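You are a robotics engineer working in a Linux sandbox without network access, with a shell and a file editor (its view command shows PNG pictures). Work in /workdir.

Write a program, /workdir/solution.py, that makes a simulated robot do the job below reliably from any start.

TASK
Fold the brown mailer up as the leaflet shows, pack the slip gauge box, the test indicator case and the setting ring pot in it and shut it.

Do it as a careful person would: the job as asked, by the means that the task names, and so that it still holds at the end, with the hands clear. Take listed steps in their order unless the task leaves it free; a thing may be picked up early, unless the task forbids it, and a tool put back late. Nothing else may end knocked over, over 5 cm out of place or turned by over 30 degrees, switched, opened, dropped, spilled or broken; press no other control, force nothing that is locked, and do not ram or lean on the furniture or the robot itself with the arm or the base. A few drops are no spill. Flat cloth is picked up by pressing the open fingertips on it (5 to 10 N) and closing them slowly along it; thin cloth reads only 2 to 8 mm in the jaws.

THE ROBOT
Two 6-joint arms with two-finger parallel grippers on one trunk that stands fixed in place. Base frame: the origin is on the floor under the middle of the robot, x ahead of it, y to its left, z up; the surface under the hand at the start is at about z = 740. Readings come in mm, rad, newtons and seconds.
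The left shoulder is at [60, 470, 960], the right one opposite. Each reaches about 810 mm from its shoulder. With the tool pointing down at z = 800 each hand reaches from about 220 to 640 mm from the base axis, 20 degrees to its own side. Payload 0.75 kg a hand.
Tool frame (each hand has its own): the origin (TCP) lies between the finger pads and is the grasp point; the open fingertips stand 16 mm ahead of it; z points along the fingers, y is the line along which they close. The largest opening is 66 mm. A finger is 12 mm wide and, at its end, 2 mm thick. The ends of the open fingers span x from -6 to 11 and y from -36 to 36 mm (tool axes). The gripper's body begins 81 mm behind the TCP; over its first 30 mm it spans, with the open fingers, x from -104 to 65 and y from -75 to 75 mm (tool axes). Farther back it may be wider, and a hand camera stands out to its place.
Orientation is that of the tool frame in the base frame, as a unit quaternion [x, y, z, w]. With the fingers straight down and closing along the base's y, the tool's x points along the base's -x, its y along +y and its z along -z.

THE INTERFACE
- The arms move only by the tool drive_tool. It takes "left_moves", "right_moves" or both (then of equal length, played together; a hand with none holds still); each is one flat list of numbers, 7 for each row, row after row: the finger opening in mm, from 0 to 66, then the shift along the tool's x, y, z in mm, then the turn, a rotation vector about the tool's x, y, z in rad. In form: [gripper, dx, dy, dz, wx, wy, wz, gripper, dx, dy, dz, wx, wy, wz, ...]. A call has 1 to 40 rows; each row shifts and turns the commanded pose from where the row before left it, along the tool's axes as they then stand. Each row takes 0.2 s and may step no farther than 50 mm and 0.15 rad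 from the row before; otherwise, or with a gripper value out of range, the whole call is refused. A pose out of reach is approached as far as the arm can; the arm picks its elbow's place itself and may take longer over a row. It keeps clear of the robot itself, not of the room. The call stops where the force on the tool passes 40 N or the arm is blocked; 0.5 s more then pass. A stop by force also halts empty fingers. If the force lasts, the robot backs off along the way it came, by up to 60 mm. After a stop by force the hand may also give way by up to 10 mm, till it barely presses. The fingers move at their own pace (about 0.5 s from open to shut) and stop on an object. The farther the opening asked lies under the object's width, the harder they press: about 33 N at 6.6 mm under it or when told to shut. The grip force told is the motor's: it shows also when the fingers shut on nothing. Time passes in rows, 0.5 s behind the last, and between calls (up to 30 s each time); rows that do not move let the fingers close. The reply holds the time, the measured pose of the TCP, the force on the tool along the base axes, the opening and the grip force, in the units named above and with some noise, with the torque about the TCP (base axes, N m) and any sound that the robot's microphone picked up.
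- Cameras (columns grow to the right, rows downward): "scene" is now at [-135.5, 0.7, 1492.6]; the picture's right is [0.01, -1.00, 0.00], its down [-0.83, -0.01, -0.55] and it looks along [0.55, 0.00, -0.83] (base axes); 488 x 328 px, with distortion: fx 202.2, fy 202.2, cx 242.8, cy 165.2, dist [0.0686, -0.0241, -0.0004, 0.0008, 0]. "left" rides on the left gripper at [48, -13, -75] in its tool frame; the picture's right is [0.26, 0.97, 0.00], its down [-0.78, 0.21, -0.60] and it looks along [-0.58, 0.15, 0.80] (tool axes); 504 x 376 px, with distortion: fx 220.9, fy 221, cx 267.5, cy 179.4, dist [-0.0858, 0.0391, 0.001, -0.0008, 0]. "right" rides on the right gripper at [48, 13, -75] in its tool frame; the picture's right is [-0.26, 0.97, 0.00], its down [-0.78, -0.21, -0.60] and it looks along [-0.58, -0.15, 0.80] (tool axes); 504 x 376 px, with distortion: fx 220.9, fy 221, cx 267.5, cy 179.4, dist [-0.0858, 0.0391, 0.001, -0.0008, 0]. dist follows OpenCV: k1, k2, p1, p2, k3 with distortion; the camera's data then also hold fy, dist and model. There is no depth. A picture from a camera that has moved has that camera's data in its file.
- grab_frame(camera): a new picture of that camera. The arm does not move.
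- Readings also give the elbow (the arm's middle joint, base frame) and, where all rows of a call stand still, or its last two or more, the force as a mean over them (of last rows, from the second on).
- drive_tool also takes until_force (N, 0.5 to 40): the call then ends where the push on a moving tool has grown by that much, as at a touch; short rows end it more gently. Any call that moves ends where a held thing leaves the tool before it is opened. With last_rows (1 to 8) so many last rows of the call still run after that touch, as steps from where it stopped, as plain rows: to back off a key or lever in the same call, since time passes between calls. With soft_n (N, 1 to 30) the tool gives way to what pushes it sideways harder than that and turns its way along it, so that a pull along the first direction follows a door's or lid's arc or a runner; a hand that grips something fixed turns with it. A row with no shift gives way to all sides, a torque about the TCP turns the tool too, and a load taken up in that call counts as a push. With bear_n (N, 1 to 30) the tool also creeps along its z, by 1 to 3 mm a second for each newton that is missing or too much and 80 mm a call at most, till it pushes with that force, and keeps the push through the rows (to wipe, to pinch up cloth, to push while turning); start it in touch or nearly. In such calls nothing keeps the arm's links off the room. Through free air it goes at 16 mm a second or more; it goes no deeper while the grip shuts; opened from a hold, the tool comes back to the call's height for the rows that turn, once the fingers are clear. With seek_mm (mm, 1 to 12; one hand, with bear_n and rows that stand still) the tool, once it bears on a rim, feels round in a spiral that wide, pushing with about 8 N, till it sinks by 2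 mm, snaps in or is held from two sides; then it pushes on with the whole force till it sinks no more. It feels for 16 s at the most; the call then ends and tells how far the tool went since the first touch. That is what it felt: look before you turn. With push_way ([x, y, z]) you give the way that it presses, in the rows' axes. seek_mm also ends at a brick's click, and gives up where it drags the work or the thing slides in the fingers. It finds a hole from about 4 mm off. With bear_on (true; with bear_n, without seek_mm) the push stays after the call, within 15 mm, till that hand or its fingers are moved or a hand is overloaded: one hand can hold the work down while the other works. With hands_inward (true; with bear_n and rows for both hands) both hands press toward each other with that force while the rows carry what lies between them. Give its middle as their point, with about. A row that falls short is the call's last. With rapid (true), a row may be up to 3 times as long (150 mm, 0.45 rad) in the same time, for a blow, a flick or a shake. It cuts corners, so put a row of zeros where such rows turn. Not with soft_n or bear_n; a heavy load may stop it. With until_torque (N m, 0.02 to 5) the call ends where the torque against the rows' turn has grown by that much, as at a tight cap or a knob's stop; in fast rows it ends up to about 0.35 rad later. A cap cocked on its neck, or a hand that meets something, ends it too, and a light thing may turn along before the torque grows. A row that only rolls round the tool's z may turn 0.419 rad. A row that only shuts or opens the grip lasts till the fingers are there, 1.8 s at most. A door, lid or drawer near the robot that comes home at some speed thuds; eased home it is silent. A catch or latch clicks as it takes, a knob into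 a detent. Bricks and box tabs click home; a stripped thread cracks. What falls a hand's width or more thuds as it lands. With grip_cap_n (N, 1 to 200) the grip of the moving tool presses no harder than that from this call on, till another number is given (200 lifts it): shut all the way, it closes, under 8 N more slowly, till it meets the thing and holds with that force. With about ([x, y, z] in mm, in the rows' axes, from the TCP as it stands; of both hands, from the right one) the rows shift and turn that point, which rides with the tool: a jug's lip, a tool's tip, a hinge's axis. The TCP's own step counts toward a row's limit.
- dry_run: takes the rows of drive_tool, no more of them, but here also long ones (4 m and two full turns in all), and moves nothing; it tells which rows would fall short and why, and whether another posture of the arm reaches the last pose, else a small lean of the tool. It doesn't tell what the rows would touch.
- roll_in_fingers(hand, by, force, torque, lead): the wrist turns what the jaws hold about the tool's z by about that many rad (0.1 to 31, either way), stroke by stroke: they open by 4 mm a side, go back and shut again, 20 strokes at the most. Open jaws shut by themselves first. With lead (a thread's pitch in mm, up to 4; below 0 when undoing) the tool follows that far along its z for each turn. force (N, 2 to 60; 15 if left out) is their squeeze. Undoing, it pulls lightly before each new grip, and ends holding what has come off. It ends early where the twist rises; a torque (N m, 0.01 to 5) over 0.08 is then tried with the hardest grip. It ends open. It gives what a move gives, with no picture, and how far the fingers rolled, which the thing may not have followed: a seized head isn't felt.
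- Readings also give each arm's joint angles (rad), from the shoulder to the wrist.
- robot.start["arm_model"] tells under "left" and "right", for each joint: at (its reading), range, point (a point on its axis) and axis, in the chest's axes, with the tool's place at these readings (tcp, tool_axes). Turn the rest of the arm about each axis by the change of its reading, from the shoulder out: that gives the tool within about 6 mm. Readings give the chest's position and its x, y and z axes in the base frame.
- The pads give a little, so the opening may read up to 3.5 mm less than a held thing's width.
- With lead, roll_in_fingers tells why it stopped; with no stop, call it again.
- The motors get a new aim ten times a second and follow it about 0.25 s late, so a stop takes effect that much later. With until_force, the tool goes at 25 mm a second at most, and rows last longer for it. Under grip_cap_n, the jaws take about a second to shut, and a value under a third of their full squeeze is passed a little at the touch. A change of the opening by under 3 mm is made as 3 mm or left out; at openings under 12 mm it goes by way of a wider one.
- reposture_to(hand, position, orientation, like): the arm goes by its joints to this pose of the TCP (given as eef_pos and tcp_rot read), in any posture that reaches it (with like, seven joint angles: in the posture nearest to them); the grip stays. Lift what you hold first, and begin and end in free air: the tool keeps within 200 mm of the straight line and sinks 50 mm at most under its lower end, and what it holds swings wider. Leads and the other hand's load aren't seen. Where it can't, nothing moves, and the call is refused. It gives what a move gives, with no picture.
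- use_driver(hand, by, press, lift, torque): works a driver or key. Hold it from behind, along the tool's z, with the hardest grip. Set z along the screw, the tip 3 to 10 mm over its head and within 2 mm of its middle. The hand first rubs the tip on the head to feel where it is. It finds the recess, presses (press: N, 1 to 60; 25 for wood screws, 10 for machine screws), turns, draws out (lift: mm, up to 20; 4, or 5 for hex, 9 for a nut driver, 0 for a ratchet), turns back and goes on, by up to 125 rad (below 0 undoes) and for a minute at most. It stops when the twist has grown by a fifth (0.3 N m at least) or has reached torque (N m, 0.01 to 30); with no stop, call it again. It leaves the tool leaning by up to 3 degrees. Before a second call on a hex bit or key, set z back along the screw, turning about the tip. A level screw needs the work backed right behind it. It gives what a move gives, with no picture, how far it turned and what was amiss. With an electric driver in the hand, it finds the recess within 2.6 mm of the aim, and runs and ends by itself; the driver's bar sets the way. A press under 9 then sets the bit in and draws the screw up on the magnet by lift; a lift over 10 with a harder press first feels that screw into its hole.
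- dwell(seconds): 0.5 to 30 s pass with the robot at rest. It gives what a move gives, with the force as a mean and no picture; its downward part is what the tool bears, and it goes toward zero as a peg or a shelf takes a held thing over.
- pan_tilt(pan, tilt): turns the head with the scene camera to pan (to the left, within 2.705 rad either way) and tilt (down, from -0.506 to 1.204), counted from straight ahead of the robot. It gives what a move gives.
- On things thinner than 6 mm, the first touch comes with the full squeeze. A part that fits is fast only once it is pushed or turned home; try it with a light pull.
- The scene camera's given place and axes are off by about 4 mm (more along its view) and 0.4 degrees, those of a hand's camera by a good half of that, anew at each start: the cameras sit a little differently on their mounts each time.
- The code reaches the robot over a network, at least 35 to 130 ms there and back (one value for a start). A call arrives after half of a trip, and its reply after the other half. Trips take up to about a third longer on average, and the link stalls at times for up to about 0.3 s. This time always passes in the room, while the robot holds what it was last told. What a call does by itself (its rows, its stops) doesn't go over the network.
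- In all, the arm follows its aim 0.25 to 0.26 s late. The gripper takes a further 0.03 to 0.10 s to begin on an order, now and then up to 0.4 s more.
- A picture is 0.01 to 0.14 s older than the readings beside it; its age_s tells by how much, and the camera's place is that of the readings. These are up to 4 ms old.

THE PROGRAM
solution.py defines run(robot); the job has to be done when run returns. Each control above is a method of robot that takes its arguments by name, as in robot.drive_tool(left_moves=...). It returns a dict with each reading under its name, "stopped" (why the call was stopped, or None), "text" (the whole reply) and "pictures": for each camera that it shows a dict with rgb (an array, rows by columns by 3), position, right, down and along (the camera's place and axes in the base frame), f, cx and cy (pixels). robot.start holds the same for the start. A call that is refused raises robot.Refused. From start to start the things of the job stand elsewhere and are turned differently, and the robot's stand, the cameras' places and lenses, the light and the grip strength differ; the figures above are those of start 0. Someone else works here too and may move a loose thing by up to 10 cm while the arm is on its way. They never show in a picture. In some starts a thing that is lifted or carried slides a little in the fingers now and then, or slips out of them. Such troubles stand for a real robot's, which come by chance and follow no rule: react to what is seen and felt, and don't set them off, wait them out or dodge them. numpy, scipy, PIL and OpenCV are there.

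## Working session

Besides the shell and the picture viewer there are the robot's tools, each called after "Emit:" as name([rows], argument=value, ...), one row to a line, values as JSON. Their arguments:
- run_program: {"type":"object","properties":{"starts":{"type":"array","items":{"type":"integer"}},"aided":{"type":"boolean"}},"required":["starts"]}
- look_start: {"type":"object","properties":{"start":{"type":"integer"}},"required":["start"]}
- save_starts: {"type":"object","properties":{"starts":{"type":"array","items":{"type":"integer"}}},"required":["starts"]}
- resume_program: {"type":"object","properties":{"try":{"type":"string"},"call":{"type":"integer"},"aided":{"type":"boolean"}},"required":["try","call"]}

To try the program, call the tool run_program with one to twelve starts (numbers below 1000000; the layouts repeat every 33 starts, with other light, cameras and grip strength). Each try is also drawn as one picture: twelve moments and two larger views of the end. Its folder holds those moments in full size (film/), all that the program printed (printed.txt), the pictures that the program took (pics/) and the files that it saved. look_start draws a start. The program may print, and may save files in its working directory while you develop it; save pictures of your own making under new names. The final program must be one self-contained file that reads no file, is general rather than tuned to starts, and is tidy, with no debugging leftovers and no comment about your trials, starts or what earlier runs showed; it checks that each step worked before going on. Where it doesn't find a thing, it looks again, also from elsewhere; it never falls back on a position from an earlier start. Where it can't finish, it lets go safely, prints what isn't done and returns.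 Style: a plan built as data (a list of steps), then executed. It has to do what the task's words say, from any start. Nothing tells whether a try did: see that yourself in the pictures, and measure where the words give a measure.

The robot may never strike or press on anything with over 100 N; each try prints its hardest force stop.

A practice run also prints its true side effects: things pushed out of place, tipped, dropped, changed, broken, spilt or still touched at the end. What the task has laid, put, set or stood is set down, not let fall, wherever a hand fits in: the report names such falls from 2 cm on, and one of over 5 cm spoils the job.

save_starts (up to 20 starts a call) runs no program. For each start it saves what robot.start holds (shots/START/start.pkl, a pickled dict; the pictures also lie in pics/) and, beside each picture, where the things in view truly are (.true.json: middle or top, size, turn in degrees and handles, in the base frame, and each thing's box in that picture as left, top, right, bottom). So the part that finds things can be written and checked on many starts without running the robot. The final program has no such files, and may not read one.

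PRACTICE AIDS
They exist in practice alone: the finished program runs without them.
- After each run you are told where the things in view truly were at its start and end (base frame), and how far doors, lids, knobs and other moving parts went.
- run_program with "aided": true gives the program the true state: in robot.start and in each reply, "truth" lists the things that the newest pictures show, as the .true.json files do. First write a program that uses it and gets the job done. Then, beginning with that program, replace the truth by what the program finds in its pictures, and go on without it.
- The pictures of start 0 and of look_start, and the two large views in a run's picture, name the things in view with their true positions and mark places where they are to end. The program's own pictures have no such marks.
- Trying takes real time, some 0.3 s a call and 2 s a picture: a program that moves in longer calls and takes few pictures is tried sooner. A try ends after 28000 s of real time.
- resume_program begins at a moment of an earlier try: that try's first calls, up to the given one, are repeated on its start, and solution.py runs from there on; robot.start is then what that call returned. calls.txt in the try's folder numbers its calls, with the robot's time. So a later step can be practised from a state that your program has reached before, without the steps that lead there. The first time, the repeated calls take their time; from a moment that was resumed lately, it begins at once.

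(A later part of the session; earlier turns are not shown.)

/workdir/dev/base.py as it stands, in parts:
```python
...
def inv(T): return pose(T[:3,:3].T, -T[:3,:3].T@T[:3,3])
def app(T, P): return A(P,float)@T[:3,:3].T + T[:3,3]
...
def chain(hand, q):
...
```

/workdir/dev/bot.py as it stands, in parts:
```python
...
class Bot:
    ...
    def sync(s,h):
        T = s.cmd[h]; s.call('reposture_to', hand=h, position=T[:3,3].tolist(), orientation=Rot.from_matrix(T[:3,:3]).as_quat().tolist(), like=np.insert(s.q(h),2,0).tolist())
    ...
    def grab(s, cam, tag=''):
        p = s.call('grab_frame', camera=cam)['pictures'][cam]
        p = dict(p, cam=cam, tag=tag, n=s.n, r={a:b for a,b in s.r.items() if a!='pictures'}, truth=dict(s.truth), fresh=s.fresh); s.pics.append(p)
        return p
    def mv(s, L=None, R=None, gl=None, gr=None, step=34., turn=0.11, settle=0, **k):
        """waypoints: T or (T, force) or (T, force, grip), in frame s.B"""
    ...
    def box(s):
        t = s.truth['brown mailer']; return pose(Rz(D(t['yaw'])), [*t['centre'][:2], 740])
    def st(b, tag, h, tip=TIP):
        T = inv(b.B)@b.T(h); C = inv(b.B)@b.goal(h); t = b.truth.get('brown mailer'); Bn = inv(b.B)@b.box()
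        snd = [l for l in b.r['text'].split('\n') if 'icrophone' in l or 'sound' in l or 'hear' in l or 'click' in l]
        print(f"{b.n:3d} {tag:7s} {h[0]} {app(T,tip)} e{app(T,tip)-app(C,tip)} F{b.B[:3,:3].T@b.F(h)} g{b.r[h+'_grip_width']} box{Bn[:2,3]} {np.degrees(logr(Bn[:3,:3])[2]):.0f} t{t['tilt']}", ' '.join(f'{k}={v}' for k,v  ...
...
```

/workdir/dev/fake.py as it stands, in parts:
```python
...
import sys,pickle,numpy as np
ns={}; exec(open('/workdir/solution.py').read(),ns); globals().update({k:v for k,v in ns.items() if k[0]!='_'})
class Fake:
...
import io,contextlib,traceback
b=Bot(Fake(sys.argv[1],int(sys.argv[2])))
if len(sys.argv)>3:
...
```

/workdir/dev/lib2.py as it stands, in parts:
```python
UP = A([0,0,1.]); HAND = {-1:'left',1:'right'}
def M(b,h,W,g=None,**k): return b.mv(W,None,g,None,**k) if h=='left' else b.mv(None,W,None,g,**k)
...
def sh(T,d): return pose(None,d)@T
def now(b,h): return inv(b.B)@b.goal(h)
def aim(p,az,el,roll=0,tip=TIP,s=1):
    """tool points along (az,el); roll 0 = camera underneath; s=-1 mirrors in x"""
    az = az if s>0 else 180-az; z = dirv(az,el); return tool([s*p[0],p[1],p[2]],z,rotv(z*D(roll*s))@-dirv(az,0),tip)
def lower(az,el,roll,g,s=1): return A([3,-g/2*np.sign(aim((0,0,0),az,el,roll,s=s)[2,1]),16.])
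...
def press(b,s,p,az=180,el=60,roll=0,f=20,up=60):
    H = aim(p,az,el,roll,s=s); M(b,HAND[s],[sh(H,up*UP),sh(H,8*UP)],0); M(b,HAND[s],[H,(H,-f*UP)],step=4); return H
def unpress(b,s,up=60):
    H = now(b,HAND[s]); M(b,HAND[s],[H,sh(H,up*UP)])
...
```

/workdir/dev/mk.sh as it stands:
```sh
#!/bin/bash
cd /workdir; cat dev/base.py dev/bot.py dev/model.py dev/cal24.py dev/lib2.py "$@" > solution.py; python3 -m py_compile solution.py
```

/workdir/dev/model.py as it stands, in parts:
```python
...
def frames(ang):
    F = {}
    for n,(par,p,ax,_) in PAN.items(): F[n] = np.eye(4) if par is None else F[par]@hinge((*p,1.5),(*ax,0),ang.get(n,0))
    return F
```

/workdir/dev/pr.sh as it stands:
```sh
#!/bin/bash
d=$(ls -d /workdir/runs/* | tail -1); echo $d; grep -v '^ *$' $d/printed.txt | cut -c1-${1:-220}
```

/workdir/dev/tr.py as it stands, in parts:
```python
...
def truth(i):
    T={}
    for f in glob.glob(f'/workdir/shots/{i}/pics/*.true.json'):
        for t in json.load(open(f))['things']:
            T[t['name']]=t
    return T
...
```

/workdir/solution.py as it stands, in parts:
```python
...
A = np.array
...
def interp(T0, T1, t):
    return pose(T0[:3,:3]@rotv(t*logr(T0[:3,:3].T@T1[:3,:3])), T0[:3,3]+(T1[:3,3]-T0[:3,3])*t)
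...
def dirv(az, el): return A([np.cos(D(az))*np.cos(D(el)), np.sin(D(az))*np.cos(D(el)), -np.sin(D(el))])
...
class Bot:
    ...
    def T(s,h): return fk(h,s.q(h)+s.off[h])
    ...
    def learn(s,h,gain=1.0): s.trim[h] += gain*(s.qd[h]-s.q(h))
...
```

Emit:
resume_program(try="027_start24", call=22, aided=true)

```text
start 24: the program ran to its end; ended at 55 s after 14 calls; force stops 0; side effects: none; picture: runs/029_start24/film.png
truly, at the start (base frame, mm): brown mailer middle [348.0, -96.0, 741.0], turned -87.0 degrees; slip gauge box middle [553.0, 241.0, 754.0], turned -89.0 degrees; brown mailer inside top [352.0, -96.0, 743.0], turned -87.0 degrees; test indicator case middle [473.0, 246.0, 754.0], turned -98.0 degrees; setting ring pot middle [395.0, 250.0, 754.0], turned -93.0 degrees; outgoing tray middle [473.0, 246.0, 747.0], turned -93.0 degrees; red banana plug middle [552.0, 345.0, 746.0], turned -90.0 degrees; red banana plug middle [552.0, 385.0, 746.0], turned -90.0 degrees; yellow banana plug middle [552.0, 430.0, 746.0], turned -90.0 degrees; brown mailer front wall middle [265.0, -99.0, 741.0], turned to 0.0 degrees (shut 90.0, open 0.0); brown mailer left front ear middle [261.0, 20.0, 741.0], turned to -0.0 degrees (shut 90.0, open 0.0); brown mailer left outer wall middle [342.0, 29.0, 741.0], turned to -0.0 degrees (shut 90.0, open 0.0); brown mailer left inner wall middle [340.0, 88.0, 741.0], turned to 0.0 degrees (shut 90.0, open 0.0); brown mailer left wall top middle [341.0, 59.0, 741.0], turned to 0.0 degrees (shut 90.0, open 0.0); brown mailer right front ear middle [272.0, -219.0, 741.0], turned to -0.0 degrees (shut 90.0, open 0.0); brown mailer back wall middle [431.0, -92.0, 741.0], turned to -0.0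 degrees (shut 90.0, open 0.0)
truly, at the end (base frame, mm): brown mailer middle [420.0, -46.0, 742.0], turned -148.0 degrees; slip gauge box middle [553.0, 241.0, 754.0], turned -89.0 degrees; brown mailer inside top [422.0, -49.0, 743.0], turned -148.0 degrees; test indicator case middle [473.0, 246.0, 754.0], turned -98.0 degrees; setting ring pot middle [395.0, 250.0, 754.0], turned -93.0 degrees; brown mailer back wall middle [463.0, -117.0, 741.0], turned to -0.0 degrees (shut 90.0, open 0.0); brown mailer lid middle [502.0, -181.0, 767.0], turned to 27.9 degrees (shut 90.0, open 0.0); brown mailer tuck flap middle [538.0, -239.0, 804.0], turned to 0.9 degrees (shut 90.0, open 0.0); brown mailer right lid wing middle [412.0, -237.0, 768.0], turned to 0.0 degrees (shut 90.0, open 0.0); brown mailer left lid wing middle [593.0, -126.0, 768.0], turned to 0.0 degrees (shut 90.0, open 0.0); brown mailer right back ear middle [360.0, -178.0, 742.0], turned to 0.0 degrees (shut 90.0, open 0.0); brown mailer left back ear middle [564.0, -53.0, 742.0], turned to 0.0 degrees (shut 90.0, open 0.0); brown mailer right outer wall middle [313.0, -111.0, 742.0], turned to 0.0 degrees (shut 90.0, open 0.0); brown mailer left outer wall middle [526.0, 19.0, 742.0], turned to 0.0 degrees (shut 90.0, open 0.0); brown mailer front wall middle [376.0, 25.0, 742.0], turned to 0.0 degrees (shut 90.0, open 0.0); brown mailer right wall top middle [288.0, -127.0, 742.0], turned to 0.2 degrees (shut 90.0, open 0.0)
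truly, parts that move: brown mailer front wall turns from 90 (shut) to 0 (open) degrees: 0 at the start, 0 to 0 on the way, 0 at the end; brown mailer left front ear turns from 90 (shut) to 0 (open) degrees: -0 at the start, -0 to -0 on the way, 0 at the end; brown mailer left outer wall turns from 90 (shut) to 0 (open) degrees: -0 at the start, -0 to -0 on the way, 0 at the end; brown mailer left inner wall turns from 90 (shut) to 0 (open) degrees: 0 at the start, 0 to 0 on the way, 0 at the end; brown mailer left wall top turns from 90 (shut) to 0 (open) degrees: 0 at the start, 0 to 0.2 on the way, 0.2 at the end; brown mailer right front ear turns from 90 (shut) to 0 (open) degrees: -0 at the start, -0 to 0.1 on the way, 0.1 at the end; brown mailer back wall turns from 90 (shut) to 0 (open) degrees: -0 at the start, -0 to -0 on the way, -0 at the end; brown mailer tuck flap turns from 90 (shut) to 0 (open) degrees: 0 at the start, 0 to 4.8 on the way, 0.9 at the end
```

```bash
cd /workdir && dev/pr.sh
```

```text
/workdir/runs/029_start24
  5 hold    l [-0.3 86.   5.4] e[-0.3  1.   2.4] F[ 0.3  1.  18.4] g0.0 box[-0.3  1.4] 0 t0  
  6 near    r [ 14.8 270.5   5.1] e[-0.2  0.5  0.1] F[ 0.7 -0.8  1.5] g30.0 box[0. 0.] 0 t0  
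  7 push    r [ 16.9 267.4  -0.2] e[ 1.9  2.4 -0.2] F[2.7 5.8 8.1] g28.9 box[0. 0.] 0 t0  
  8 a24     r [ 16.1 252.1  61.7] e[ 1.1  0.6 -2. ] F[-0.9  5.  -1.8] g31.2 box[0. 0.] 1 t0 tf=4.8 lt=22 
  9 a48     r [ 16.6 216.3 114.1] e[ 1.6  2.8 -2. ] F[-0.3  3.1  0.1] g30.8 box[0. 0.] 0 t0 tf=4.8 lt=45 
 10 a78     r [ 16.9 135.6 154.1] e[ 1.9 -6.2  1.5] F[ 3.2 -0.4 -0.9] g30.0 box[0. 0.] 0 t0 tf=0.9 lt=28 
 11 off     r [ 16.2 275.2  75.8] e[ 1.2  2.1 -0.5] F[ 4.3 -0.6 -0.1] g30.0 box[0. 0.] 0 t0 tf=0.9 lt=28 
 14 end     l [-0.4 83.4 90.6] e[-0.7 -0.3 -2.4] F[ 0.8  0.6 -0.9] g0.0 box[0. 0.] 1 t0 tf=0.9 lt=28 
```

```bash
cd /workdir
cat >> dev/lib2.py <<'E'
def spot(ang,n,u,root='base'):
    F = frames(ang); return app(inv(F[root])@F[n],[*u,0][:3])
E
cat > dev/e16.py <<'E'
def main(b):
    b.sync('left'); b.sync('right'); b.grab('right'); b.B = b.box(); h='right'; L0=28
    o=(250,20,0); R=lambda ang,root='base',u=(30,243): aim(spot(ang,'lid',u,root),*o)
    b.mv(aim((0,-88,70),90,45),[aim((45,300,140),*o),aim((45,285,50),*o),aim((30,228,45),*o)],0,0); b.grab('right'); b.st('under',h)
    press(b,-1,(0,-88,3),90,45,0,f=14); b.st('hold','left')
    an=lambda f: dict(fw=f,bw=min(10,f*.7),lid=L0+min(9,f*.6))
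    for ff in ((0,5,10,15),(25,35,45),(55,65,70)):
        M(b,h,[R(an(f),'fw') for f in ff]); b.st(f'f{f if 0 else ff[-1]}',h)
    M(b,h,[R(an(f),'fw') for f in (60,50,40,30,20,10,5,0)]+[aim((30,228,45),*o)]); b.st('back',h)
    M(b,'left',[aim((0,-88,3),90,45),aim((0,-86,15),90,45),aim((0,-80,30),90,45),aim((0,-80,70),90,45)],step=8); b.grab('right'); b.st('free','left'); b.B=b.box()
    M(b,'left',aim((0,-35,70),90,50,90)); press(b,-1,(0,-35,3),90,50,90,f=18); b.st('hold','left')
    an=lambda a: dict(bw=a,lid=L0+min(11,a*.75))
    for aa in ((0,5,10,15),(25,35,45),(55,65,75),(85,95)):
        M(b,h,[R(an(a),u=(30,243-max(0,a-15)*1.4)) for a in aa]); b.st(f'a{aa[-1]}',h); b.grab('right')
    M(b,h,sh(now(b,h),[0,110,0])); b.grab('right'); b.st('rest',h)
E
dev/mk.sh dev/e16.py; python3 dev/fake.py 029_start24 14; tail -1 runs/029_start24/calls.txt
```

```text
ok 26 calls
36 55.0 s grab_frame
```

Emit:
resume_program(try="029_start24", call=36, aided=true)

```text
start 24: the program ran to its end; ended at 99 s after 26 calls; force stops 0; side effects: parcel is still touched; parcel flap is still touched; picture: runs/030_start24/film.png
truly, at the start (base frame, mm): brown mailer middle [348.0, -96.0, 741.0], turned -87.0 degrees; slip gauge box middle [553.0, 241.0, 754.0], turned -89.0 degrees; brown mailer inside top [352.0, -96.0, 743.0], turned -87.0 degrees; test indicator case middle [473.0, 246.0, 754.0], turned -98.0 degrees; setting ring pot middle [395.0, 250.0, 754.0], turned -93.0 degrees; outgoing tray middle [473.0, 246.0, 747.0], turned -93.0 degrees; red banana plug middle [552.0, 345.0, 746.0], turned -90.0 degrees; red banana plug middle [552.0, 385.0, 746.0], turned -90.0 degrees; yellow banana plug middle [552.0, 430.0, 746.0],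 turned -90.0 degrees; brown mailer front wall middle [265.0, -99.0, 741.0], turned to 0.0 degrees (shut 90.0, open 0.0); brown mailer left front ear middle [261.0, 20.0, 741.0], turned to -0.0 degrees (shut 90.0, open 0.0); brown mailer left outer wall middle [342.0, 29.0, 741.0], turned to -0.0 degrees (shut 90.0, open 0.0); brown mailer left inner wall middle [340.0, 88.0, 741.0], turned to 0.0 degrees (shut 90.0, open 0.0); brown mailer left wall top middle [341.0, 59.0, 741.0], turned to 0.0 degrees (shut 90.0, open 0.0); brown mailer right front ear middle [272.0, -219.0, 741.0], turned to -0.0 degrees (shut 90.0, open 0.0); brown mailer back wall middle [431.0, -92.0, 741.0], turned to -0.0 degrees (shut 90.0, open 0.0)
truly, at the end (base frame, mm): brown mailer middle [420.0, -46.0, 741.0], turned -149.0 degrees; slip gauge box middle [553.0, 241.0, 754.0], turned -89.0 degrees; brown mailer inside top [422.0, -49.0, 743.0], turned -149.0 degrees; test indicator case middle [473.0, 246.0, 754.0], turned -98.0 degrees; setting ring pot middle [395.0, 250.0, 754.0], turned -93.0 degrees; brown mailer front wall middle [376.0, 25.0, 742.0], turned to 0.3 degrees (shut 90.0, open 0.0); brown mailer lid middle [504.0, -183.0, 759.0], turned to 18.8 degrees (shut 90.0, open 0.0); brown mailer tuck flap middle [542.0, -246.0, 784.0], turned to 0.1 degrees (shut 90.0, open 0.0); brown mailer right lid wing middle [414.0, -240.0, 760.0], turned to 0.0 degrees (shut 90.0, open 0.0); brown mailer back wall middle [463.0, -117.0, 741.0], turned to -0.0 degrees (shut 90.0, open 0.0); brown mailer left front ear middle [479.0, 86.0, 742.0], turned to 0.0 degrees (shut 90.0, open 0.0); brown mailer left outer wall middle [526.0, 20.0, 742.0], turned to 0.3 degrees (shut 90.0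, open 0.0); brown mailer right front ear middle [275.0, -38.0, 742.0], turned to 0.0 degrees (shut 90.0, open 0.0); brown mailer right outer wall middle [313.0, -111.0, 742.0], turned to 0.3 degrees (shut 90.0, open 0.0); brown mailer right back ear middle [360.0, -178.0, 742.0], turned to 0.0 degrees (shut 90.0, open 0.0); brown mailer left lid wing middle [595.0, -129.0, 760.0], turned to 0.0 degrees (shut 90.0, open 0.0)
truly, parts that move: brown mailer front wall turns from 90 (shut) to 0 (open) degrees: 0 at the start, 0 to 0.3 on the way, 0.3 at the end; brown mailer left front ear turns from 90 (shut) to 0 (open) degrees: -0 at the start, -0 to -0 on the way, 0 at the end; brown mailer left outer wall turns from 90 (shut) to 0 (open) degrees: -0 at the start, -0 to 0.3 on the way, 0.3 at the end; brown mailer left inner wall turns from 90 (shut) to 0 (open) degrees: 0 at the start, 0 to 0 on the way, -0 at the end; brown mailer left wall top turns from 90 (shut) to 0 (open) degrees: 0 at the start, 0 to 0.2 on the way, 0.2 at the end; brown mailer right front ear turns from 90 (shut) to 0 (open) degrees: -0 at the start, -0 to 0.1 on the way, 0 at the end; brown mailer back wall turns from 90 (shut) to 0 (open) degrees: -0 at the start, -1.1 to -0 on the way, -0 at the end; brown mailer tuck flap turns from 90 (shut) to 0 (open) degrees: 0 at the start, 0 to 4.8 on the way, 0.1 at the end
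```

```bash
cd /workdir && dev/pr.sh
```

```text
/workdir/runs/030_start24
  5 under   r [ 29.4 226.   45.1] e[-0.6 -2.   0.1] F[-4.3  2.  -3.3] g0.0 box[ 0.3 -1.4] -1 t0 lt=28 tf=0.9 
  7 hold    l [ -1.9 -84.9   6.7] e[-1.9  3.1  3.7] F[ 0.3  3.9 16.5] g0.0 box[ 0.3 -1.4] -1 t0 lt=28 tf=0.9 
  8 f15     r [ 29.5 164.4 171.1] e[-0.5 -0.3  0.8] F[-4.7  1.6 -1.7] g0.0 box[ 0.3 -1.4] -1 t0 bw=-1.1 lt=27 tf=1.3 row=0.3 low=0.3 fw=0.3 
  9 f45     r [ 29.6  51.  257.9] e[-0.4  0.4 -0.4] F[-4.2  1.8 -0.5] g0.0 box[ 0.3 -1.4] -1 t0 bw=-1.1 row=0.3 low=0.3 fw=0.3 
 10 f70     r [ 30.1 -67.9 279.4] e[ 0.1 -0.  -0.1] F[4.8 0.4 1.2] g0.0 box[ 0.3 -1.4] -1 t0 bw=-1.1 row=0.3 low=0.3 fw=0.3 
 11 back    r [ 29.8 229.5  46.3] e[-0.2  1.5  1.3] F[ 3.1 -2.3  2.5] g0.0 box[ 0.3 -1.4] -1 t0 bw=-1.1 lt=16 tf=0.3 row=0.3 low=0.3 fw=0.3 
 13 free    l [ -1.9 -79.2  69.6] e[-1.9  0.8 -0.4] F[-0.4  3.  -2.5] g0.0 box[ 0.3 -1.4] -1 t0 bw=-1.1 lt=16 tf=0.3 row=0.3 low=0.3 fw=0.3 
 16 hold    l [ -2.1 -34.7   2.8] e[-2.1  0.3 -0.2] F[-1.5  1.8 17.8] g0.0 box[-0.3  1.4] 0 t0 lt=15 row=0.3 low=0.3 fw=0.3 
 17 a15     r [ 28.8 187.1 122.7] e[-1.2 -0.3  0.3] F[-3.   1.4 -1.8] g0.0 box[-0.3  1.4] 0 t0 lt=21 row=0.3 low=0.3 fw=0.3 
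 19 a45     r [ 30.4 104.9 129.8] e[ 0.4 -0.1  0. ] F[-3.3  2.5 -2.8] g0.0 box[-0.3  1.4] 0 t0 lt=21 row=0.3 low=0.3 fw=0.3 
 21 a75     r [30.5 51.4 98.6] e[ 0.5 -0.1  0. ] F[0.  0.8 0.6] g0.0 box[-0.3  1.4] 0 t0 lt=21 row=0.3 low=0.3 fw=0.3 
 23 a95     r [29.6 37.9 70.8] e[-0.4 -0.1  0. ] F[ 1.6 -1.3  1.6] g0.0 box[-0.3  1.4] 0 t0 lt=21 row=0.3 low=0.3 fw=0.3 
 26 rest    r [ 29.  150.1  72.5] e[-1.   2.1  1.7] F[ 3.2 -2.4  2.5] g0.0 box[-0.3  1.4] 0 t0 lt=19 row=0.3 low=0.3 fw=0.3 
```

```bash
cd /workdir && python3 dev/mont.py - 3 0.8; ls runs/030_start24/film
```

```text
00_32s.png
01_39s.png
02_44s.png
03_50s.png
04_55s.png
05_55s.png
06_67s.png
07_75s.png
08_82s.png
09_89s.png
10_95s.png
11_99s.png
```

View /tmp/m.png

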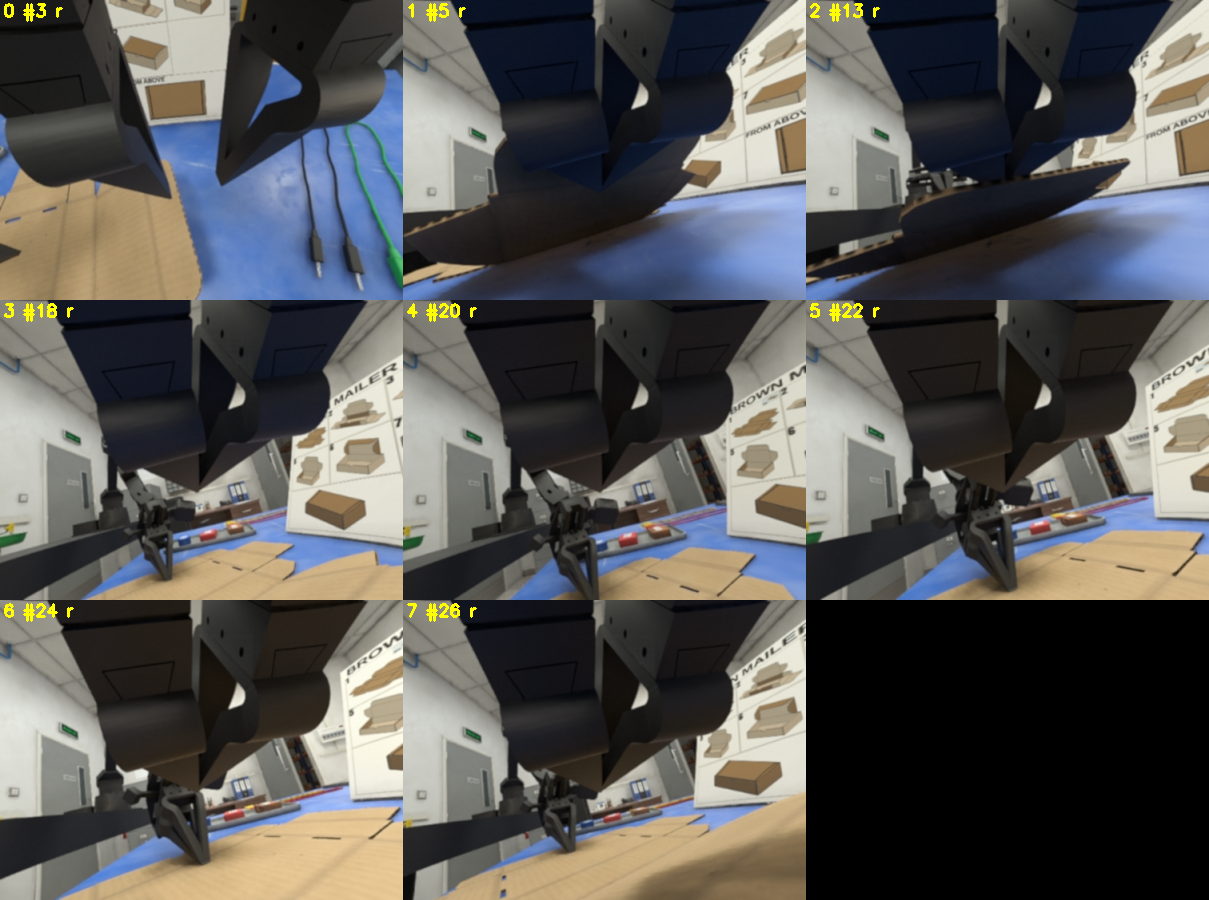

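```bash
cd /workdir && cat > dev/e17.py <<'E'
def main(b):
    b.sync('left'); b.sync('right'); b.grab('right'); b.B = b.box(); h='right'; L0=28
    o=(250,20,0); R=lambda ang,root='base',u=(30,243): aim(spot(ang,'lid',u,root),*o)
    b.mv(aim((0,-88,70),90,45),[aim((45,300,140),*o),aim((45,285,50),*o),aim((30,228,45),*o)],0,0); b.grab('scene'); b.st('under',h)
    press(b,-1,(0,-88,3),90,45,0,f=14); b.st('hold','left')
    for y,z in ((222,60),(215,72),(205,85),(193,98),(180,110),(165,122),(150,135),(135,148),(120,160),(100,175),(80,190),(60,205),(40,220),(60,205),(100,175),(135,148),(165,122),(193,98),(215,72),(228,45)):
        M(b,h,aim((30,y,z),*o)); b.st('',h)
E
dev/mk.sh dev/e17.py; python3 dev/fake.py 029_start24 14
```

```text
ok 27 calls
```

Emit:
resume_program(try="029_start24", call=36, aided=true)

```text
start 24: the program ran to its end; ended at 83 s after 27 calls; force stops 0; side effects: parcel front is still touched; parcel flap is still touched; picture: runs/031_start24/film.png
truly, at the start (base frame, mm): brown mailer middle [348.0, -96.0, 741.0], turned -87.0 degrees; slip gauge box middle [553.0, 241.0, 754.0], turned -89.0 degrees; brown mailer inside top [352.0, -96.0, 743.0], turned -87.0 degrees; test indicator case middle [473.0, 246.0, 754.0], turned -98.0 degrees; setting ring pot middle [395.0, 250.0, 754.0], turned -93.0 degrees; outgoing tray middle [473.0, 246.0, 747.0], turned -93.0 degrees; red banana plug middle [552.0, 345.0, 746.0], turned -90.0 degrees; red banana plug middle [552.0, 385.0, 746.0], turned -90.0 degrees; yellow banana plug middle [552.0, 430.0, 746.0], turned -90.0 degrees; brown mailer front wall middle [265.0, -99.0, 741.0], turned to 0.0 degrees (shut 90.0, open 0.0); brown mailer left front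 ear middle [261.0, 20.0, 741.0], turned to -0.0 degrees (shut 90.0, open 0.0); brown mailer left outer wall middle [342.0, 29.0, 741.0], turned to -0.0 degrees (shut 90.0, open 0.0); brown mailer left inner wall middle [340.0, 88.0, 741.0], turned to 0.0 degrees (shut 90.0, open 0.0); brown mailer left wall top middle [341.0, 59.0, 741.0], turned to 0.0 degrees (shut 90.0, open 0.0); brown mailer right front ear middle [272.0, -219.0, 741.0], turned to -0.0 degrees (shut 90.0, open 0.0); brown mailer back wall middle [431.0, -92.0, 741.0], turned to -0.0 degrees (shut 90.0, open 0.0)
truly, at the end (base frame, mm): brown mailer middle [419.0, -45.0, 742.0], turned -149.0 degrees; slip gauge box middle [553.0, 241.0, 754.0], turned -89.0 degrees; brown mailer inside top [421.0, -49.0, 744.0], turned -149.0 degrees; test indicator case middle [473.0, 246.0, 754.0], turned -98.0 degrees; brown mailer front wall middle [376.0, 25.0, 741.0], turned to 0.6 degrees (shut 90.0, open 0.0); brown mailer tuck flap middle [543.0, -247.0, 778.0], turned to 0.1 degrees (shut 90.0, open 0.0); brown mailer lid middle [504.0, -184.0, 756.0], turned to 17.0 degrees (shut 90.0, open 0.0); brown mailer right lid wing middle [414.0, -240.0, 757.0], turned to 0.0 degrees (shut 90.0, open 0.0); brown mailer right front ear middle [275.0, -38.0, 742.0], turned to 0.1 degrees (shut 90.0, open 0.0); brown mailer left outer wall middle [526.0, 20.0, 742.0], turned to 0.0 degrees (shut 90.0, open 0.0); brown mailer right outer wall middle [313.0, -110.0, 742.0], turned to 0.0 degrees (shut 90.0, open 0.0); brown mailer left lid wing middle [595.0, -129.0, 757.0], turned to 0.0 degrees (shut 90.0, open 0.0); brown mailer back wall middle [463.0, -116.0, 742.0], turned to -1.8 degrees (shut 90.0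, open 0.0); brown mailer right wall top middle [287.0, -126.0, 742.0], turned to 0.2 degrees (shut 90.0, open 0.0); brown mailer right back ear middle [360.0, -177.0, 742.0], turned to -0.0 degrees (shut 90.0, open 0.0); black banana plug middle [552.0, -465.0, 746.0], turned -90.0 degrees
truly, parts that move: brown mailer front wall turns from 90 (shut) to 0 (open) degrees: 0 at the start, 0 to 10 on the way, 0.6 at the end; brown mailer left front ear turns from 90 (shut) to 0 (open) degrees: -0 at the start, -0 to -0 on the way, 0 at the end; brown mailer left outer wall turns from 90 (shut) to 0 (open) degrees: -0 at the start, -0 to 0.1 on the way, 0 at the end; brown mailer left inner wall turns from 90 (shut) to 0 (open) degrees: 0 at the start, 0 to 0 on the way, -0 at the end; brown mailer left wall top turns from 90 (shut) to 0 (open) degrees: 0 at the start, 0 to 0.2 on the way, 0.1 at the end; brown mailer right front ear turns from 90 (shut) to 0 (open) degrees: -0 at the start, -0 to 0.1 on the way, 0.1 at the end; brown mailer back wall turns from 90 (shut) to 0 (open) degrees: -0 at the start, -1.8 to 11 on the way, -1.8 at the end; brown mailer lid turns from 90 (shut) to 0 (open) degrees: 27.9 at the start, 17 to 76.8 on the way, 17 at the end
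```

```bash
cd /workdir && dev/pr.sh
```

```text
/workdir/runs/031_start24
  5 under   r [ 29.5 225.9  45.2] e[-0.5 -2.1  0.2] F[-4.3  2.1 -3.4] g0.0 box[ 0.3 -1.4] 0 t0 lt=28 tf=0.9 
  7 hold    l [ -2.7 -84.8   6.9] e[-2.7  3.2  3.9] F[-0.3  4.8 16.2] g0.0 box[ 0.3 -1.4] 0 t0 lt=28 tf=0.9 
  8         r [ 28.6 223.5  60.3] e[-1.4  1.5  0.3] F[-4.   3.1 -2.8] g0.0 box[ 0.3 -1.4] 0 t0 bw=0.8 lt=32 tf=0.9 
  9         r [ 28.8 216.7  72.5] e[-1.2  1.7  0.5] F[-4.5  3.  -1.8] g0.0 box[ 0.3 -1.4] 0 t1 bw=1.5 lt=35 tf=0.9 fw=0.5 
 10         r [ 28.8 207.   85.4] e[-1.2  2.   0.4] F[-3.8  2.4 -4. ] g0.0 box[ 0.3 -1.4] 0 t1 bw=2.5 lt=39 tf=0.9 fw=0.9 
 11         r [ 28.4 194.7  97.8] e[-1.6  1.7 -0.2] F[-3.7  2.6 -2.8] g0.0 box[ 0.3 -1.4] -1 t3 bw=3.3 lt=41 tf=0.9 fw=3.2 
 12         r [ 29.2 182.5 109.4] e[-0.8  2.5 -0.6] F[-4.1  2.1 -3.4] g0.0 box[ 0.3 -1.4] -1 t5 bw=4.6 lt=43 tf=0.9 fw=5 
 13         r [ 28.2 167.4 121.7] e[-1.8  2.4 -0.3] F[-4.4  1.9 -2.7] g0.0 box[ 0.3 -1.4] -1 t7 bw=6 lt=47 tf=0.9 fw=7 
 14         r [ 28.6 153.1 134.8] e[-1.4  3.1 -0.2] F[-3.8  2.  -3.1] g0.0 box[ 0.3 -1.4] -1 t8 bw=7 lt=52 tf=0.9 fw=8 
 15         r [ 28.6 138.1 147.6] e[-1.4  3.1 -0.4] F[-2.4  2.3 -1.7] g0.0 box[ 0.3 -1.4] -1 t9 bw=8 lt=57 tf=0.9 fw=9 
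 16         r [ 28.3 123.7 160.5] e[-1.7  3.7  0.5] F[-4.1  2.1 -1.6] g0.0 box[-0.2 -2.2] -1 t10 bw=10 lt=62 tf=0.9 fw=10 
 17         r [ 28.6 104.1 175.7] e[-1.4  4.1  0.7] F[-4.7  3.3 -1.7] g0.0 box[-0.2 -2.2] -1 t10 bw=11 lt=69 tf=1.4 fw=10 
 18         r [ 29.2  83.5 189.9] e[-0.8  3.5 -0.1] F[-4.1  2.3 -1.4] g0.0 box[-0.2 -2.2] -1 t10 bw=11 lt=77 tf=2.5 fw=10 
 19         r [ 30.1  57.5 204.9] e[ 0.1 -2.5 -0.1] F[-4.4  0.7 -1.8] g0.0 box[ 0.3 -1.4] -1 t1 bw=-1.8 lt=32 tf=1.1 fw=0.6 
 20         r [ 29.4  39.1 219.9] e[-0.6 -0.9 -0.1] F[-3.4  0.6 -0.7] g0.0 box[ 0.3 -1.4] -1 t1 bw=-1.8 fw=0.6 
 21         r [ 29.   61.4 205.1] e[-1.   1.4  0.1] F[ 3.5 -1.4  0.2] g0.0 box[ 0.3 -1.4] -1 t1 bw=-1.8 lt=32 tf=1.1 fw=0.6 
 22         r [ 29.7 101.1 176.1] e[-0.3  1.1  1.1] F[ 3.3 -1.2  0.9] g0.0 box[ 0.3 -1.4] -1 t1 bw=-1.8 lt=32 tf=1.1 fw=0.6 
 23         r [ 29.7 135.5 148.9] e[-0.3  0.5  0.9] F[ 1.7 -1.9 -1.1] g0.0 box[ 0.3 -1.4] -1 t1 bw=-1.8 lt=32 tf=1.1 fw=0.6 
 24         r [ 29.1 165.9 123.2] e[-0.9  0.9  1.2] F[ 2.  -1.   1.2] g0.0 box[ 0.3 -1.4] -1 t1 bw=-1.8 lt=32 tf=1.1 fw=0.6 
 25         r [ 29.3 194.1  98.6] e[-0.7  1.1  0.6] F[ 3.1 -1.7  0.9] g0.0 box[ 0.3 -1.4] -1 t1 bw=-1.8 lt=32 tf=1.1 fw=0.6 
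 26         r [ 29.2 216.3  72.3] e[-0.8  1.3  0.3] F[ 2.9 -3.   1. ] g0.0 box[ 0.3 -1.4] -1 t1 bw=-1.8 lt=27 tf=0.9 fw=0.6 
 27         r [ 29.9 228.   46.2] e[-0.1  0.   1.2] F[ 3.5 -0.6  2.1] g0.0 box[ 0.3 -1.4] -1 t1 bw=-1.8 lt=17 fw=0.6 
```

```bash
cd /workdir
cat dev/e11.py dev/e10.py; for r in runs/02[0-4]*; do echo $r; grep -v '^ *$' $r/printed.txt | cut -c1-150 | head -24; done
```

```text
def main(b):
    b.sync('left'); b.sync('right'); b.grab('right'); b.B = b.box()
    slide(b,'right',pose(Rz(D(-180)),[410,-50,740]))
    h='left'; z = dirv(90,86); x = [1,0,0]; g = 30; low = lowtip(z,x,g); Hz = dirv(-110,58); Hx = -dirv(-110,0); hp = A([20,10,3.5]); H = tool(hp,Hz,Hx)
    b.mv(tool([20,-135,100],z,x,low),pose(None,100*UP)@H,g,50); b.grab('left')
    hold(b,hp,Hz,f=22,h='right'); b.st('hold','right'); b.B = b.box()
    d = lambda a: A([0,-np.cos(D(a)),np.sin(D(a))]); t = lambda a: d(a+90); R = lambda r,a,dz=0: tool(A([22,-56.5,dz])+r*d(a),z,x,low)
    M(b,h,[R(61,0,20),R(57,0,5)],step=20); b.st('near',h,low); b.learn(h)
    M(b,h,[R(56,0),(R(56,0),-3*UP)],step=3); b.st('down',h,low)
    for P in (4,8,12):
        b.mv((R(53.1,0),-P*d(0)-4*UP),(H,[0,-P*0.4,-22]),step=3); b.st(f'push{P}',h,low)
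    b.st('hold','right')
    Pa = lambda a: P*np.interp(a,[0,20,40,60],[1,1,.4,.3]); Ta = lambda a: np.interp(a,[0,12,20,40],[0,3,3,1])
    for aa in ([0,2],[4,6],[8,10],[12,14],[16,18],[21,24],[27,30],[35,40],[45,50]):
        b.mv([(R(52.5,a),-Pa(a)*d(a)+Ta(a)*t(a)) for a in aa],[(H,[0,-Pa(a)*0.4*np.cos(D(a)),-22]) for a in aa],step=6); b.st(f'a{aa[-1]}',h,low)
    b.grab('left')
def main(b):
    b.sync('left'); b.sync('right'); b.grab('right'); b.B = b.box(); h='right'
    z = unit([-0.3,0.07,-1]); x = [1,0,0]; g = 30; low = lowtip(z,x,g)+[4,0,0]; Lz = dirv(5,48)
    b.mv(tool([12,20,100],Lz,-dirv(5,0)),tool([30,-125,100],z,x,low),50,g); b.grab('right')
    hold(b,[12,20,3.5],Lz,f=24); b.st('hold','left'); b.B = b.box(); H = tool([12,20,3.5],Lz,-dirv(5,0))
    up = A([0,0,1.]); d = lambda a: A([0,-np.cos(D(a)),np.sin(D(a))]); t = lambda a: d(a+90); R = lambda r,a,dz=0: tool(A([25,-56.5,dz])+r*d(a),z,x,low)
    b.mv(None,[R(61,0,20),R(57,0,5)],step=20); b.st('near',h,low); b.learn(h)
    b.mv(None,[R(56,0),(R(56,0),-3*up)],step=3); b.st('down',h,low)
    P=15
    b.mv([(H,[0,-P*0.5*k,-24]) for k in (.2,.5,1)],[(R(53.1,0),-P*k*d(0)-3*up) for k in (.2,.5,1)],step=3); b.st(f'push{P}',h,low)
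    b.st('hold','left')
    Pa = lambda a: P*np.interp(a,[0,20,40,60],[1,1,.4,.3]); Ta = lambda a: np.interp(a,[0,12,20,40],[0,4,4,2])
    for aa in ([0,4,8,12,16,20,25,30],[35,40,45,50,55,60]):
        b.mv([(H,[0,-Pa(a)*0.5*np.cos(D(a)),-24]) for a in aa],[(R(52.5,a),-Pa(a)*d(a)+Ta(a)*t(a)) for a in aa],step=6); b.st(f'a{aa[-1]}',h,low); b.st('hold','left')
    b.grab('right')
runs/020_start24
  5 near    r [  49.7 -113.4    5.6] e[-0.3  0.2  0.6] F[ 2.1 -1.3  0.3] g40.2 box[0. 0.] 0 t0  
  6 push    r [  50.4 -103.6    0.1] e[0.4 6.  0.1] F[ 3.6 -9.5  4.4] g41.7 box[-1.  3.] 2 t0  
  7 a6      r [ 60.4 -82.9   8.2] e[10.4 26.4  2.1] F[-0.5  0.7 -2.6] g40.2 box[-1.  9.] 4 t0  
  8 a12     r [ 60.4 -82.6  12.2] e[10.4 25.9  0.7] F[ 0.1  0.5 -2.9] g40.2 box[-1.  9.] 4 t0  
  9 a18     r [ 59.6 -82.4  17.8] e[ 9.6 24.6  0.9] F[-1.1  1.6 -1.3] g40.2 box[-1.  9.] 4 t0  
 10 a24     r [ 60.9 -83.4  21.3] e[10.9 21.6 -0.8] F[-0.3 -0.1 -3.7] g40.2 box[-1.  9.] 4 t0  
 11 a30     r [ 61.  -82.4  25.1] e[11.  20.1 -2. ] F[ 0.3  0.2 -2. ] g40.2 box[-1.  9.] 4 t0  
 12 a36     r [ 60.8 -82.   28.8] e[10.8 17.5 -2.9] F[-0.5  0.4 -2.9] g40.2 box[-1.  9.] 4 t0  
 13 a42     r [ 60.7 -80.5  32. ] e[10.7 15.4 -4.1] F[-0.  -0.4 -3.4] g40.2 box[-1.  9.] 4 t0  
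 14 a48     r [ 59.7 -78.   35.7] e[ 9.7 14.1 -4.3] F[ 0.   0.5 -2.1] g40.2 box[-1.  9.] 4 t0  
 15 a54     r [ 59.5 -76.6  39.1] e[ 9.5 11.1 -4.4] F[-0.8 -1.3 -1.7] g40.2 box[-1.  9.] 4 t0  
 16 a60     r [ 58.6 -73.4  42.7] e[ 8.6  9.6 -3.8] F[ 1.5 -1.9  0.8] g40.2 box[-1.  9.] 4 t0  
 17 a66     r [ 59.2 -72.2  41.4] e[ 9.2  5.9 -7.6] F[ 3.  -1.6  0.4] g40.2 box[-1.  9.] 4 t0  
 18 a70     r [ 58.9 -70.   42.3] e[ 8.9  4.7 -8.1] F[ 3.1 -1.1  0.3] g40.2 box[-1.  9.] 4 t0  
 19 off     r [ 50.3 -81.3  68.8] e[0.3 0.2 0.1] F[-3.1  1.8 -1.4] g40.2 box[-1.  9.] 4 t0  
runs/021_start24
  6 hold    l [ 1.  25.7  5. ] e[1.  0.7 1.5] F[ 4.   4.4 20.9] g49.9 box[0. 0.] 0 t0  
  7 near    r [  24.1 -113.2    4.4] e[-0.9  0.3 -0.6] F[ 2.8 -2.3  1.7] g40.2 box[0. 0.] 0 t0  
  8 down    r [  24.4 -112.4    0.4] e[-0.6  0.1  0.4] F[-0.5 -0.6  7.8] g39.8 box[0. 0.] 0 t0  
  9 push3   r [  24.1 -111.5    0.2] e[-0.9 -1.9  0.2] F[ 3.1 -6.   5.9] g41.0 box[0. 0.] 0 t0  
 10 push6   r [  25.  -107.9    0.1] e[-0.   1.7  0.1] F[ 1.4 -5.5  2.6] g41.3 box[0. 0.] 0 t0  
 11 push9   r [  25.  -107.4    0.1] e[0.  2.2 0.1] F[ 1.2 -9.1  1.8] g42.1 box[0. 0.] 0 t0  
 11 hold    l [ 1.  25.8  5. ] e[1.  0.8 1.5] F[ 4.2  9.6 22.6] g49.9 box[0. 0.] 0 t0  
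 12 unl     r [  24.9 -107.4    0.4] e[-0.1  2.2  0.4] F[ 0.8 -8.4 -2.6] g41.7 box[0. 0.] 0 t0 fw=0.3 
 13 a1      r [  25.1 -107.1    0.8] e[ 0.1  2.5 -0.1] F[-1.  -7.9 -3.3] g42.1 box[0. 0.] 0 t0 fw=0.6 
 14 a2      r [  25.1 -107.     1.2] e[ 0.1  2.6 -0.7] F[-3.9 -6.9 -4. ] g42.1 box[0. 0.] 0 t0 fw=1.1 
 15 a3      r [  25.  -107.1    2. ] e[-0.   2.5 -0.8] F[-1.3 -7.6 -3.6] g42.1 box[0. 0.] 0 t0 fw=1.9 
 16 a4      r [  25.  -107.1    2.3] e[-0.   2.4 -1.4] F[-2.9 -6.5 -3.9] g42.1 box[0. 0.] 0 t0 fw=2.3 
 17 a6      r [  25.3 -107.3    5.3] e[ 0.3  2.  -0.3] F[-3.8 -6.6 -4.5] g41.3 box[0. 0.] 0 t0 fw=5 
 18 a8      r [  25.1 -107.7    6.1] e[ 0.1  1.4 -1.3] F[-2.4 -5.3 -4.5] g41.7 box[0. 0.] 1 t0 fw=6 
 19 a10     r [  25.  -107.4    7.5] e[ 0.   1.4 -1.7] F[-3.6 -5.5 -5. ] g41.7 box[0. 0.] 1 t0 fw=8 
 20 a12     r [  25.1 -107.2    8.3] e[ 0.1  1.2 -2.8] F[-3.2 -5.9 -4.7] g41.3 box[0. 0.] 1 t0 fw=8 
 21 a15     r [  25.6 -106.9   10.4] e[ 0.6  0.9 -3.4] F[-2.  -6.6 -3.9] g41.7 box[0. 0.] 1 t0 fw=10 
 22 a18     r [ 36.9 -83.2  17.2] e[11.9 23.8  0.8] F[-0.7 -0.1 -2.8] g40.2 box[0. 0.] 1 t0  
 23 a21     r [ 36.8 -83.4  19.6] e[11.8 22.6  0.5] F[-0.4 -0.1 -2.2] g40.2 box[0. 0.] 1 t0  
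 24 a25     r [ 36.8 -83.2  22. ] e[11.8 21.4 -0.4] F[-0.7 -0.5 -2.6] g40.2 box[0. 0.] 1 t0  
 25 a30     r [ 36.1 -82.5  25.8] e[11.1 20.  -0.7] F[-0.8  0.3 -2.2] g40.2 box[0. 0.] 1 t0  
 26 a40     r [ 36.4 -80.8  32.1] e[11.4 16.4 -2. ] F[-0.6  0.1 -2.7] g40.2 box[0. 0.] 1 t0  
 27 a50     r [ 37.5 -80.2  35.4] e[12.5 10.5 -5.3] F[ 0.8 -0.5 -8. ] g40.2 box[0. 0.] 1 t0  
runs/022_start24
  6 hold    l [ 1.3 24.7  4.9] e[ 1.3 -0.3  1.4] F[ 3.4  4.3 24.9] g49.9 box[0. 0.] 0 t0  
  7 near    r [  24.7 -113.7    4.1] e[-0.3 -0.2 -0.9] F[ 2.8 -2.3  1.7] g40.2 box[0. 0.] 0 t0  
  8 down    r [  24.2 -112.     0.3] e[-0.8  0.5  0.3] F[-0.4 -0.7  4.8] g39.8 box[0. 0.] 0 t0  
ERR left hand out of reach, approached as far as the arm can: row 5 (row 5: the arm would meet the other arm; short by 13.0 mm and 0.017 rad)
runs/023_start24
  6 hold    l [13.5 19.3  5.6] e[ 1.5 -0.7  2.1] F[ 2.4  4.4 26.7] g49.9 box[0. 0.] 0 t0  
  7 near    r [  24.6 -113.2    4.7] e[-0.4  0.3 -0.3] F[ 2.4 -2.3  1.8] g30.0 box[0. 0.] 0 t0  
  8 down    r [  24.2 -112.4    1.2] e[-0.8  0.1  1.2] F[ 0.2 -1.1  9.5] g30.0 box[0. 0.] 0 t0  
  9 push15  r [  24.3 -106.7    2.2] e[-0.7  2.9  2.2] F[ -2.  -15.1  -1.9] g33.5 box[0. 0.] 1 t0 fw=0.6 
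  9 hold    l [13.5 19.3  5.6] e[ 1.5 -0.7  2.1] F[ 2.5 10.6 25.6] g49.9 box[0. 0.] 1 t0 fw=0.6 
 10 a30     r [ 37.6 -73.2  28.1] e[12.6 28.8  1.9] F[ 0.7  0.5 -2.3] g30.0 box[0. 0.] 1 t0  
 10 hold    l [13.4 19.2  5.7] e[ 1.4 -0.8  2.2] F[-2.1  3.  25.6] g49.9 box[0. 0.] 1 t0  
 11 a60     r [ 31.5 -73.   44.1] e[ 6.5  9.8 -1.3] F[ 0.4  0.3 -1.7] g30.0 box[0. 0.] 1 t0  
 11 hold    l [13.3 19.1  5.7] e[ 1.3 -0.9  2.2] F[ 2.2  1.6 19. ] g49.9 box[0. 0.] 1 t0  
runs/024_start24
  7 slid    r [ 20.1  20.7 112. ] e[ 0.1  0.7 -1. ] F[-1.6 -0.8 -1.5] g60.1 box[ 15. -12.] 88 t0  
 10 hold    r [20.7 10.7  5.5] e[0.7 0.7 2. ] F[ 1.6 -0.5 25.4] g50.3 box[-0.  1.] 0 t0  
 11 near    l [  21.1 -112.2    4.9] e[-0.9  1.3 -0.1] F[-6.2 -3.4  1.6] g30.0 box[0. 0.] 0 t0  
 12 down    l [  22.  -111.9   -0.6] e[-0.   0.6 -0.6] F[ 1.8  1.4 10.9] g30.0 box[0. 0.] 0 t0  
 13 push4   l [  22.5 -111.2    0.2] e[ 0.5 -1.6  0.2] F[-5.1 -6.5  6.1] g29.2 box[0. 0.] 0 t0  
 14 push8   l [  21.8 -108.6   -0.2] e[-0.2  1.  -0.2] F[-0.3 -8.1  5.4] g31.6 box[0. 0.] 0 t0  
 15 push12  l [  21.9 -107.9   -0.1] e[-0.1  1.7 -0.1] F[  2.7 -10.7   3.4] g32.8 box[0. 0.] 0 t0  
 15 hold    r [20.9  9.7  5.6] e[ 0.9 -0.3  2.1] F[ 1.6  3.8 23.4] g50.3 box[0. 0.] 0 t0  
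 16 a2      l [  21.7 -108.     0.8] e[-0.3  1.  -1.1] F[  1.4 -11.7  -2.9] g32.8 box[0. 0.] 0 t0 fw=0.7 
 17 a6      l [  21.7 -107.9    2.2] e[-0.3  0.8 -3.3] F[ 5.8 -9.3 -2.9] g32.8 box[0. 0.] 0 t0 fw=2.5 
 18 a10     l [  21.7 -107.9    6. ] e[-0.3  0.3 -3.1] F[  3.6 -10.   -4. ] g32.8 box[0. 0.] 0 t0 fw=7 
 19 a14     l [  21.7 -107.2    8.9] e[-0.3  0.3 -3.8] F[  5.6 -10.2  -4. ] g32.8 box[0. 0.] 0 t0 fw=10 
 20 a18     l [  21.6 -106.2   14. ] e[-0.4  0.2 -2.3] F[  2.5 -10.3  -5.9] g32.4 box[0. 0.] 0 t0 fw=15 
 21 a24     l [  8.9 -77.8  19.2] e[-13.1  26.7  -2.2] F[ 1.1  0.4 -2.2] g30.0 box[0. 0.] 0 t0  
 22 a30     l [  4.8 -67.8  24.8] e[-17.2  34.2  -1.5] F[ 1.5  0.6 -2.9] g30.0 box[0. 0.] 0 t0  
 23 a40     l [ 10.4 -76.6  31.2] e[-11.6  20.1  -2.5] F[-5.  -0.7 -1.6] g30.0 box[0. 0.] 0 t0  
 24 a50     l [ 10.5 -77.3  31.8] e[-11.5  13.   -8.4] F[-8.5 -4.2 -2.6] g30.0 box[0. 0.] 0 t0  
```

```bash
cd /workdir
cat >> dev/lib2.py <<'E'
def lift(b,h,H,az,r,top,P=6,g=30,roll=90,el=(85,85),back=20,st=6,dr=0):
    """friction lift about hinge point H; the edge lies toward azimuth az"""
    low = lower(az+180,85,roll,g); d = lambda a: dirv(az,-a); R = lambda r,a,dz=0: aim(A(H)+r*d(a)+dz*UP,az+180,np.interp(a,[8,top],el),roll,low)
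    M(b,h,[R(r+9,0,20),R(r+5,0,5)],g,step=25); b.st('near',h,low); b.learn(h)
    M(b,h,[R(r+4,0),(R(r+4,0),-3*UP),(R(r,0),-P*d(0)-3*UP)],step=3); b.st('push',h,low)
    for aa in np.array_split(np.r_[0,st/6,st/2,np.arange(st,top+1,st)],3):
        M(b,h,[(R(r-dr*a/top,a,0.3),-P*d(a)) for a in aa],step=40); b.st(f'a{aa[-1]:.0f}',h,low)
    M(b,h,[(R(r+max(0,back+10-a)*.3,a),-P*d(a)*np.clip((a-back-10)/20,0,1)) for a in np.arange(top-st,back-1,-st)]+[R(r+25,back)]); b.st('off',h,low)
PADS = A([3,0,16.])
E
cat > dev/e18.py <<'E'
def main(b):
    b.sync('left'); b.sync('right'); b.grab('right'); b.B = b.box(); h='left'
    b.mv(aim((22,-125,110),90,85,90),aim((10,85,80),240,48),30,0); b.grab('right')
    press(b,1,(10,85,3),240,48,0,f=17); b.st('hold','right'); b.B = b.box()
    lift(b,h,(24,56.5,0),270,166,66,P=6.5,el=(85,62),dr=2); b.grab('right'); b.st('rest',h)
    a=b.truth['brown mailer back wall']['now']
    def G(a,e,r=23): return aim(A([30,56.5,1.5])+113*dirv(270,-a)+r*dirv(270,-e),90,e,90)
    M(b,h,[G(a,a+4,75),G(a,a+4)],30); b.st('at',h); M(b,h,G(a,a+4),0,settle=4); b.st('shut',h)
    unpress(b,1,50); M(b,'right',aim((120,130,150),240,48)); b.grab('right'); b.st('free',h)
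    for p in ([(a*.7,40),(a*.3,50)],[(0,60),(0,70)],[(0,80)],[(0,60),(0,45)]):
        M(b,h,[G(*x) for x in p]); b.st(str(p[-1]),h)
    M(b,h,G(0,45),25,settle=2); M(b,h,G(0,45,100)); b.grab('right'); b.st('end',h)
E
dev/mk.sh dev/e18.py; sed -i "s/^b=Bot(Fake/import collections\nb=Bot(Fake/" dev/fake.py; python3 - <<'E'
s=open('/workdir/solution.py').read().replace("a=b.truth['brown mailer back wall']['now']","a=25")
open('/workdir/solution.py','w').write(s)
E
python3 dev/fake.py 027_start24 8; dev/mk.sh dev/e18.py
```

```text
ok 26 calls
```

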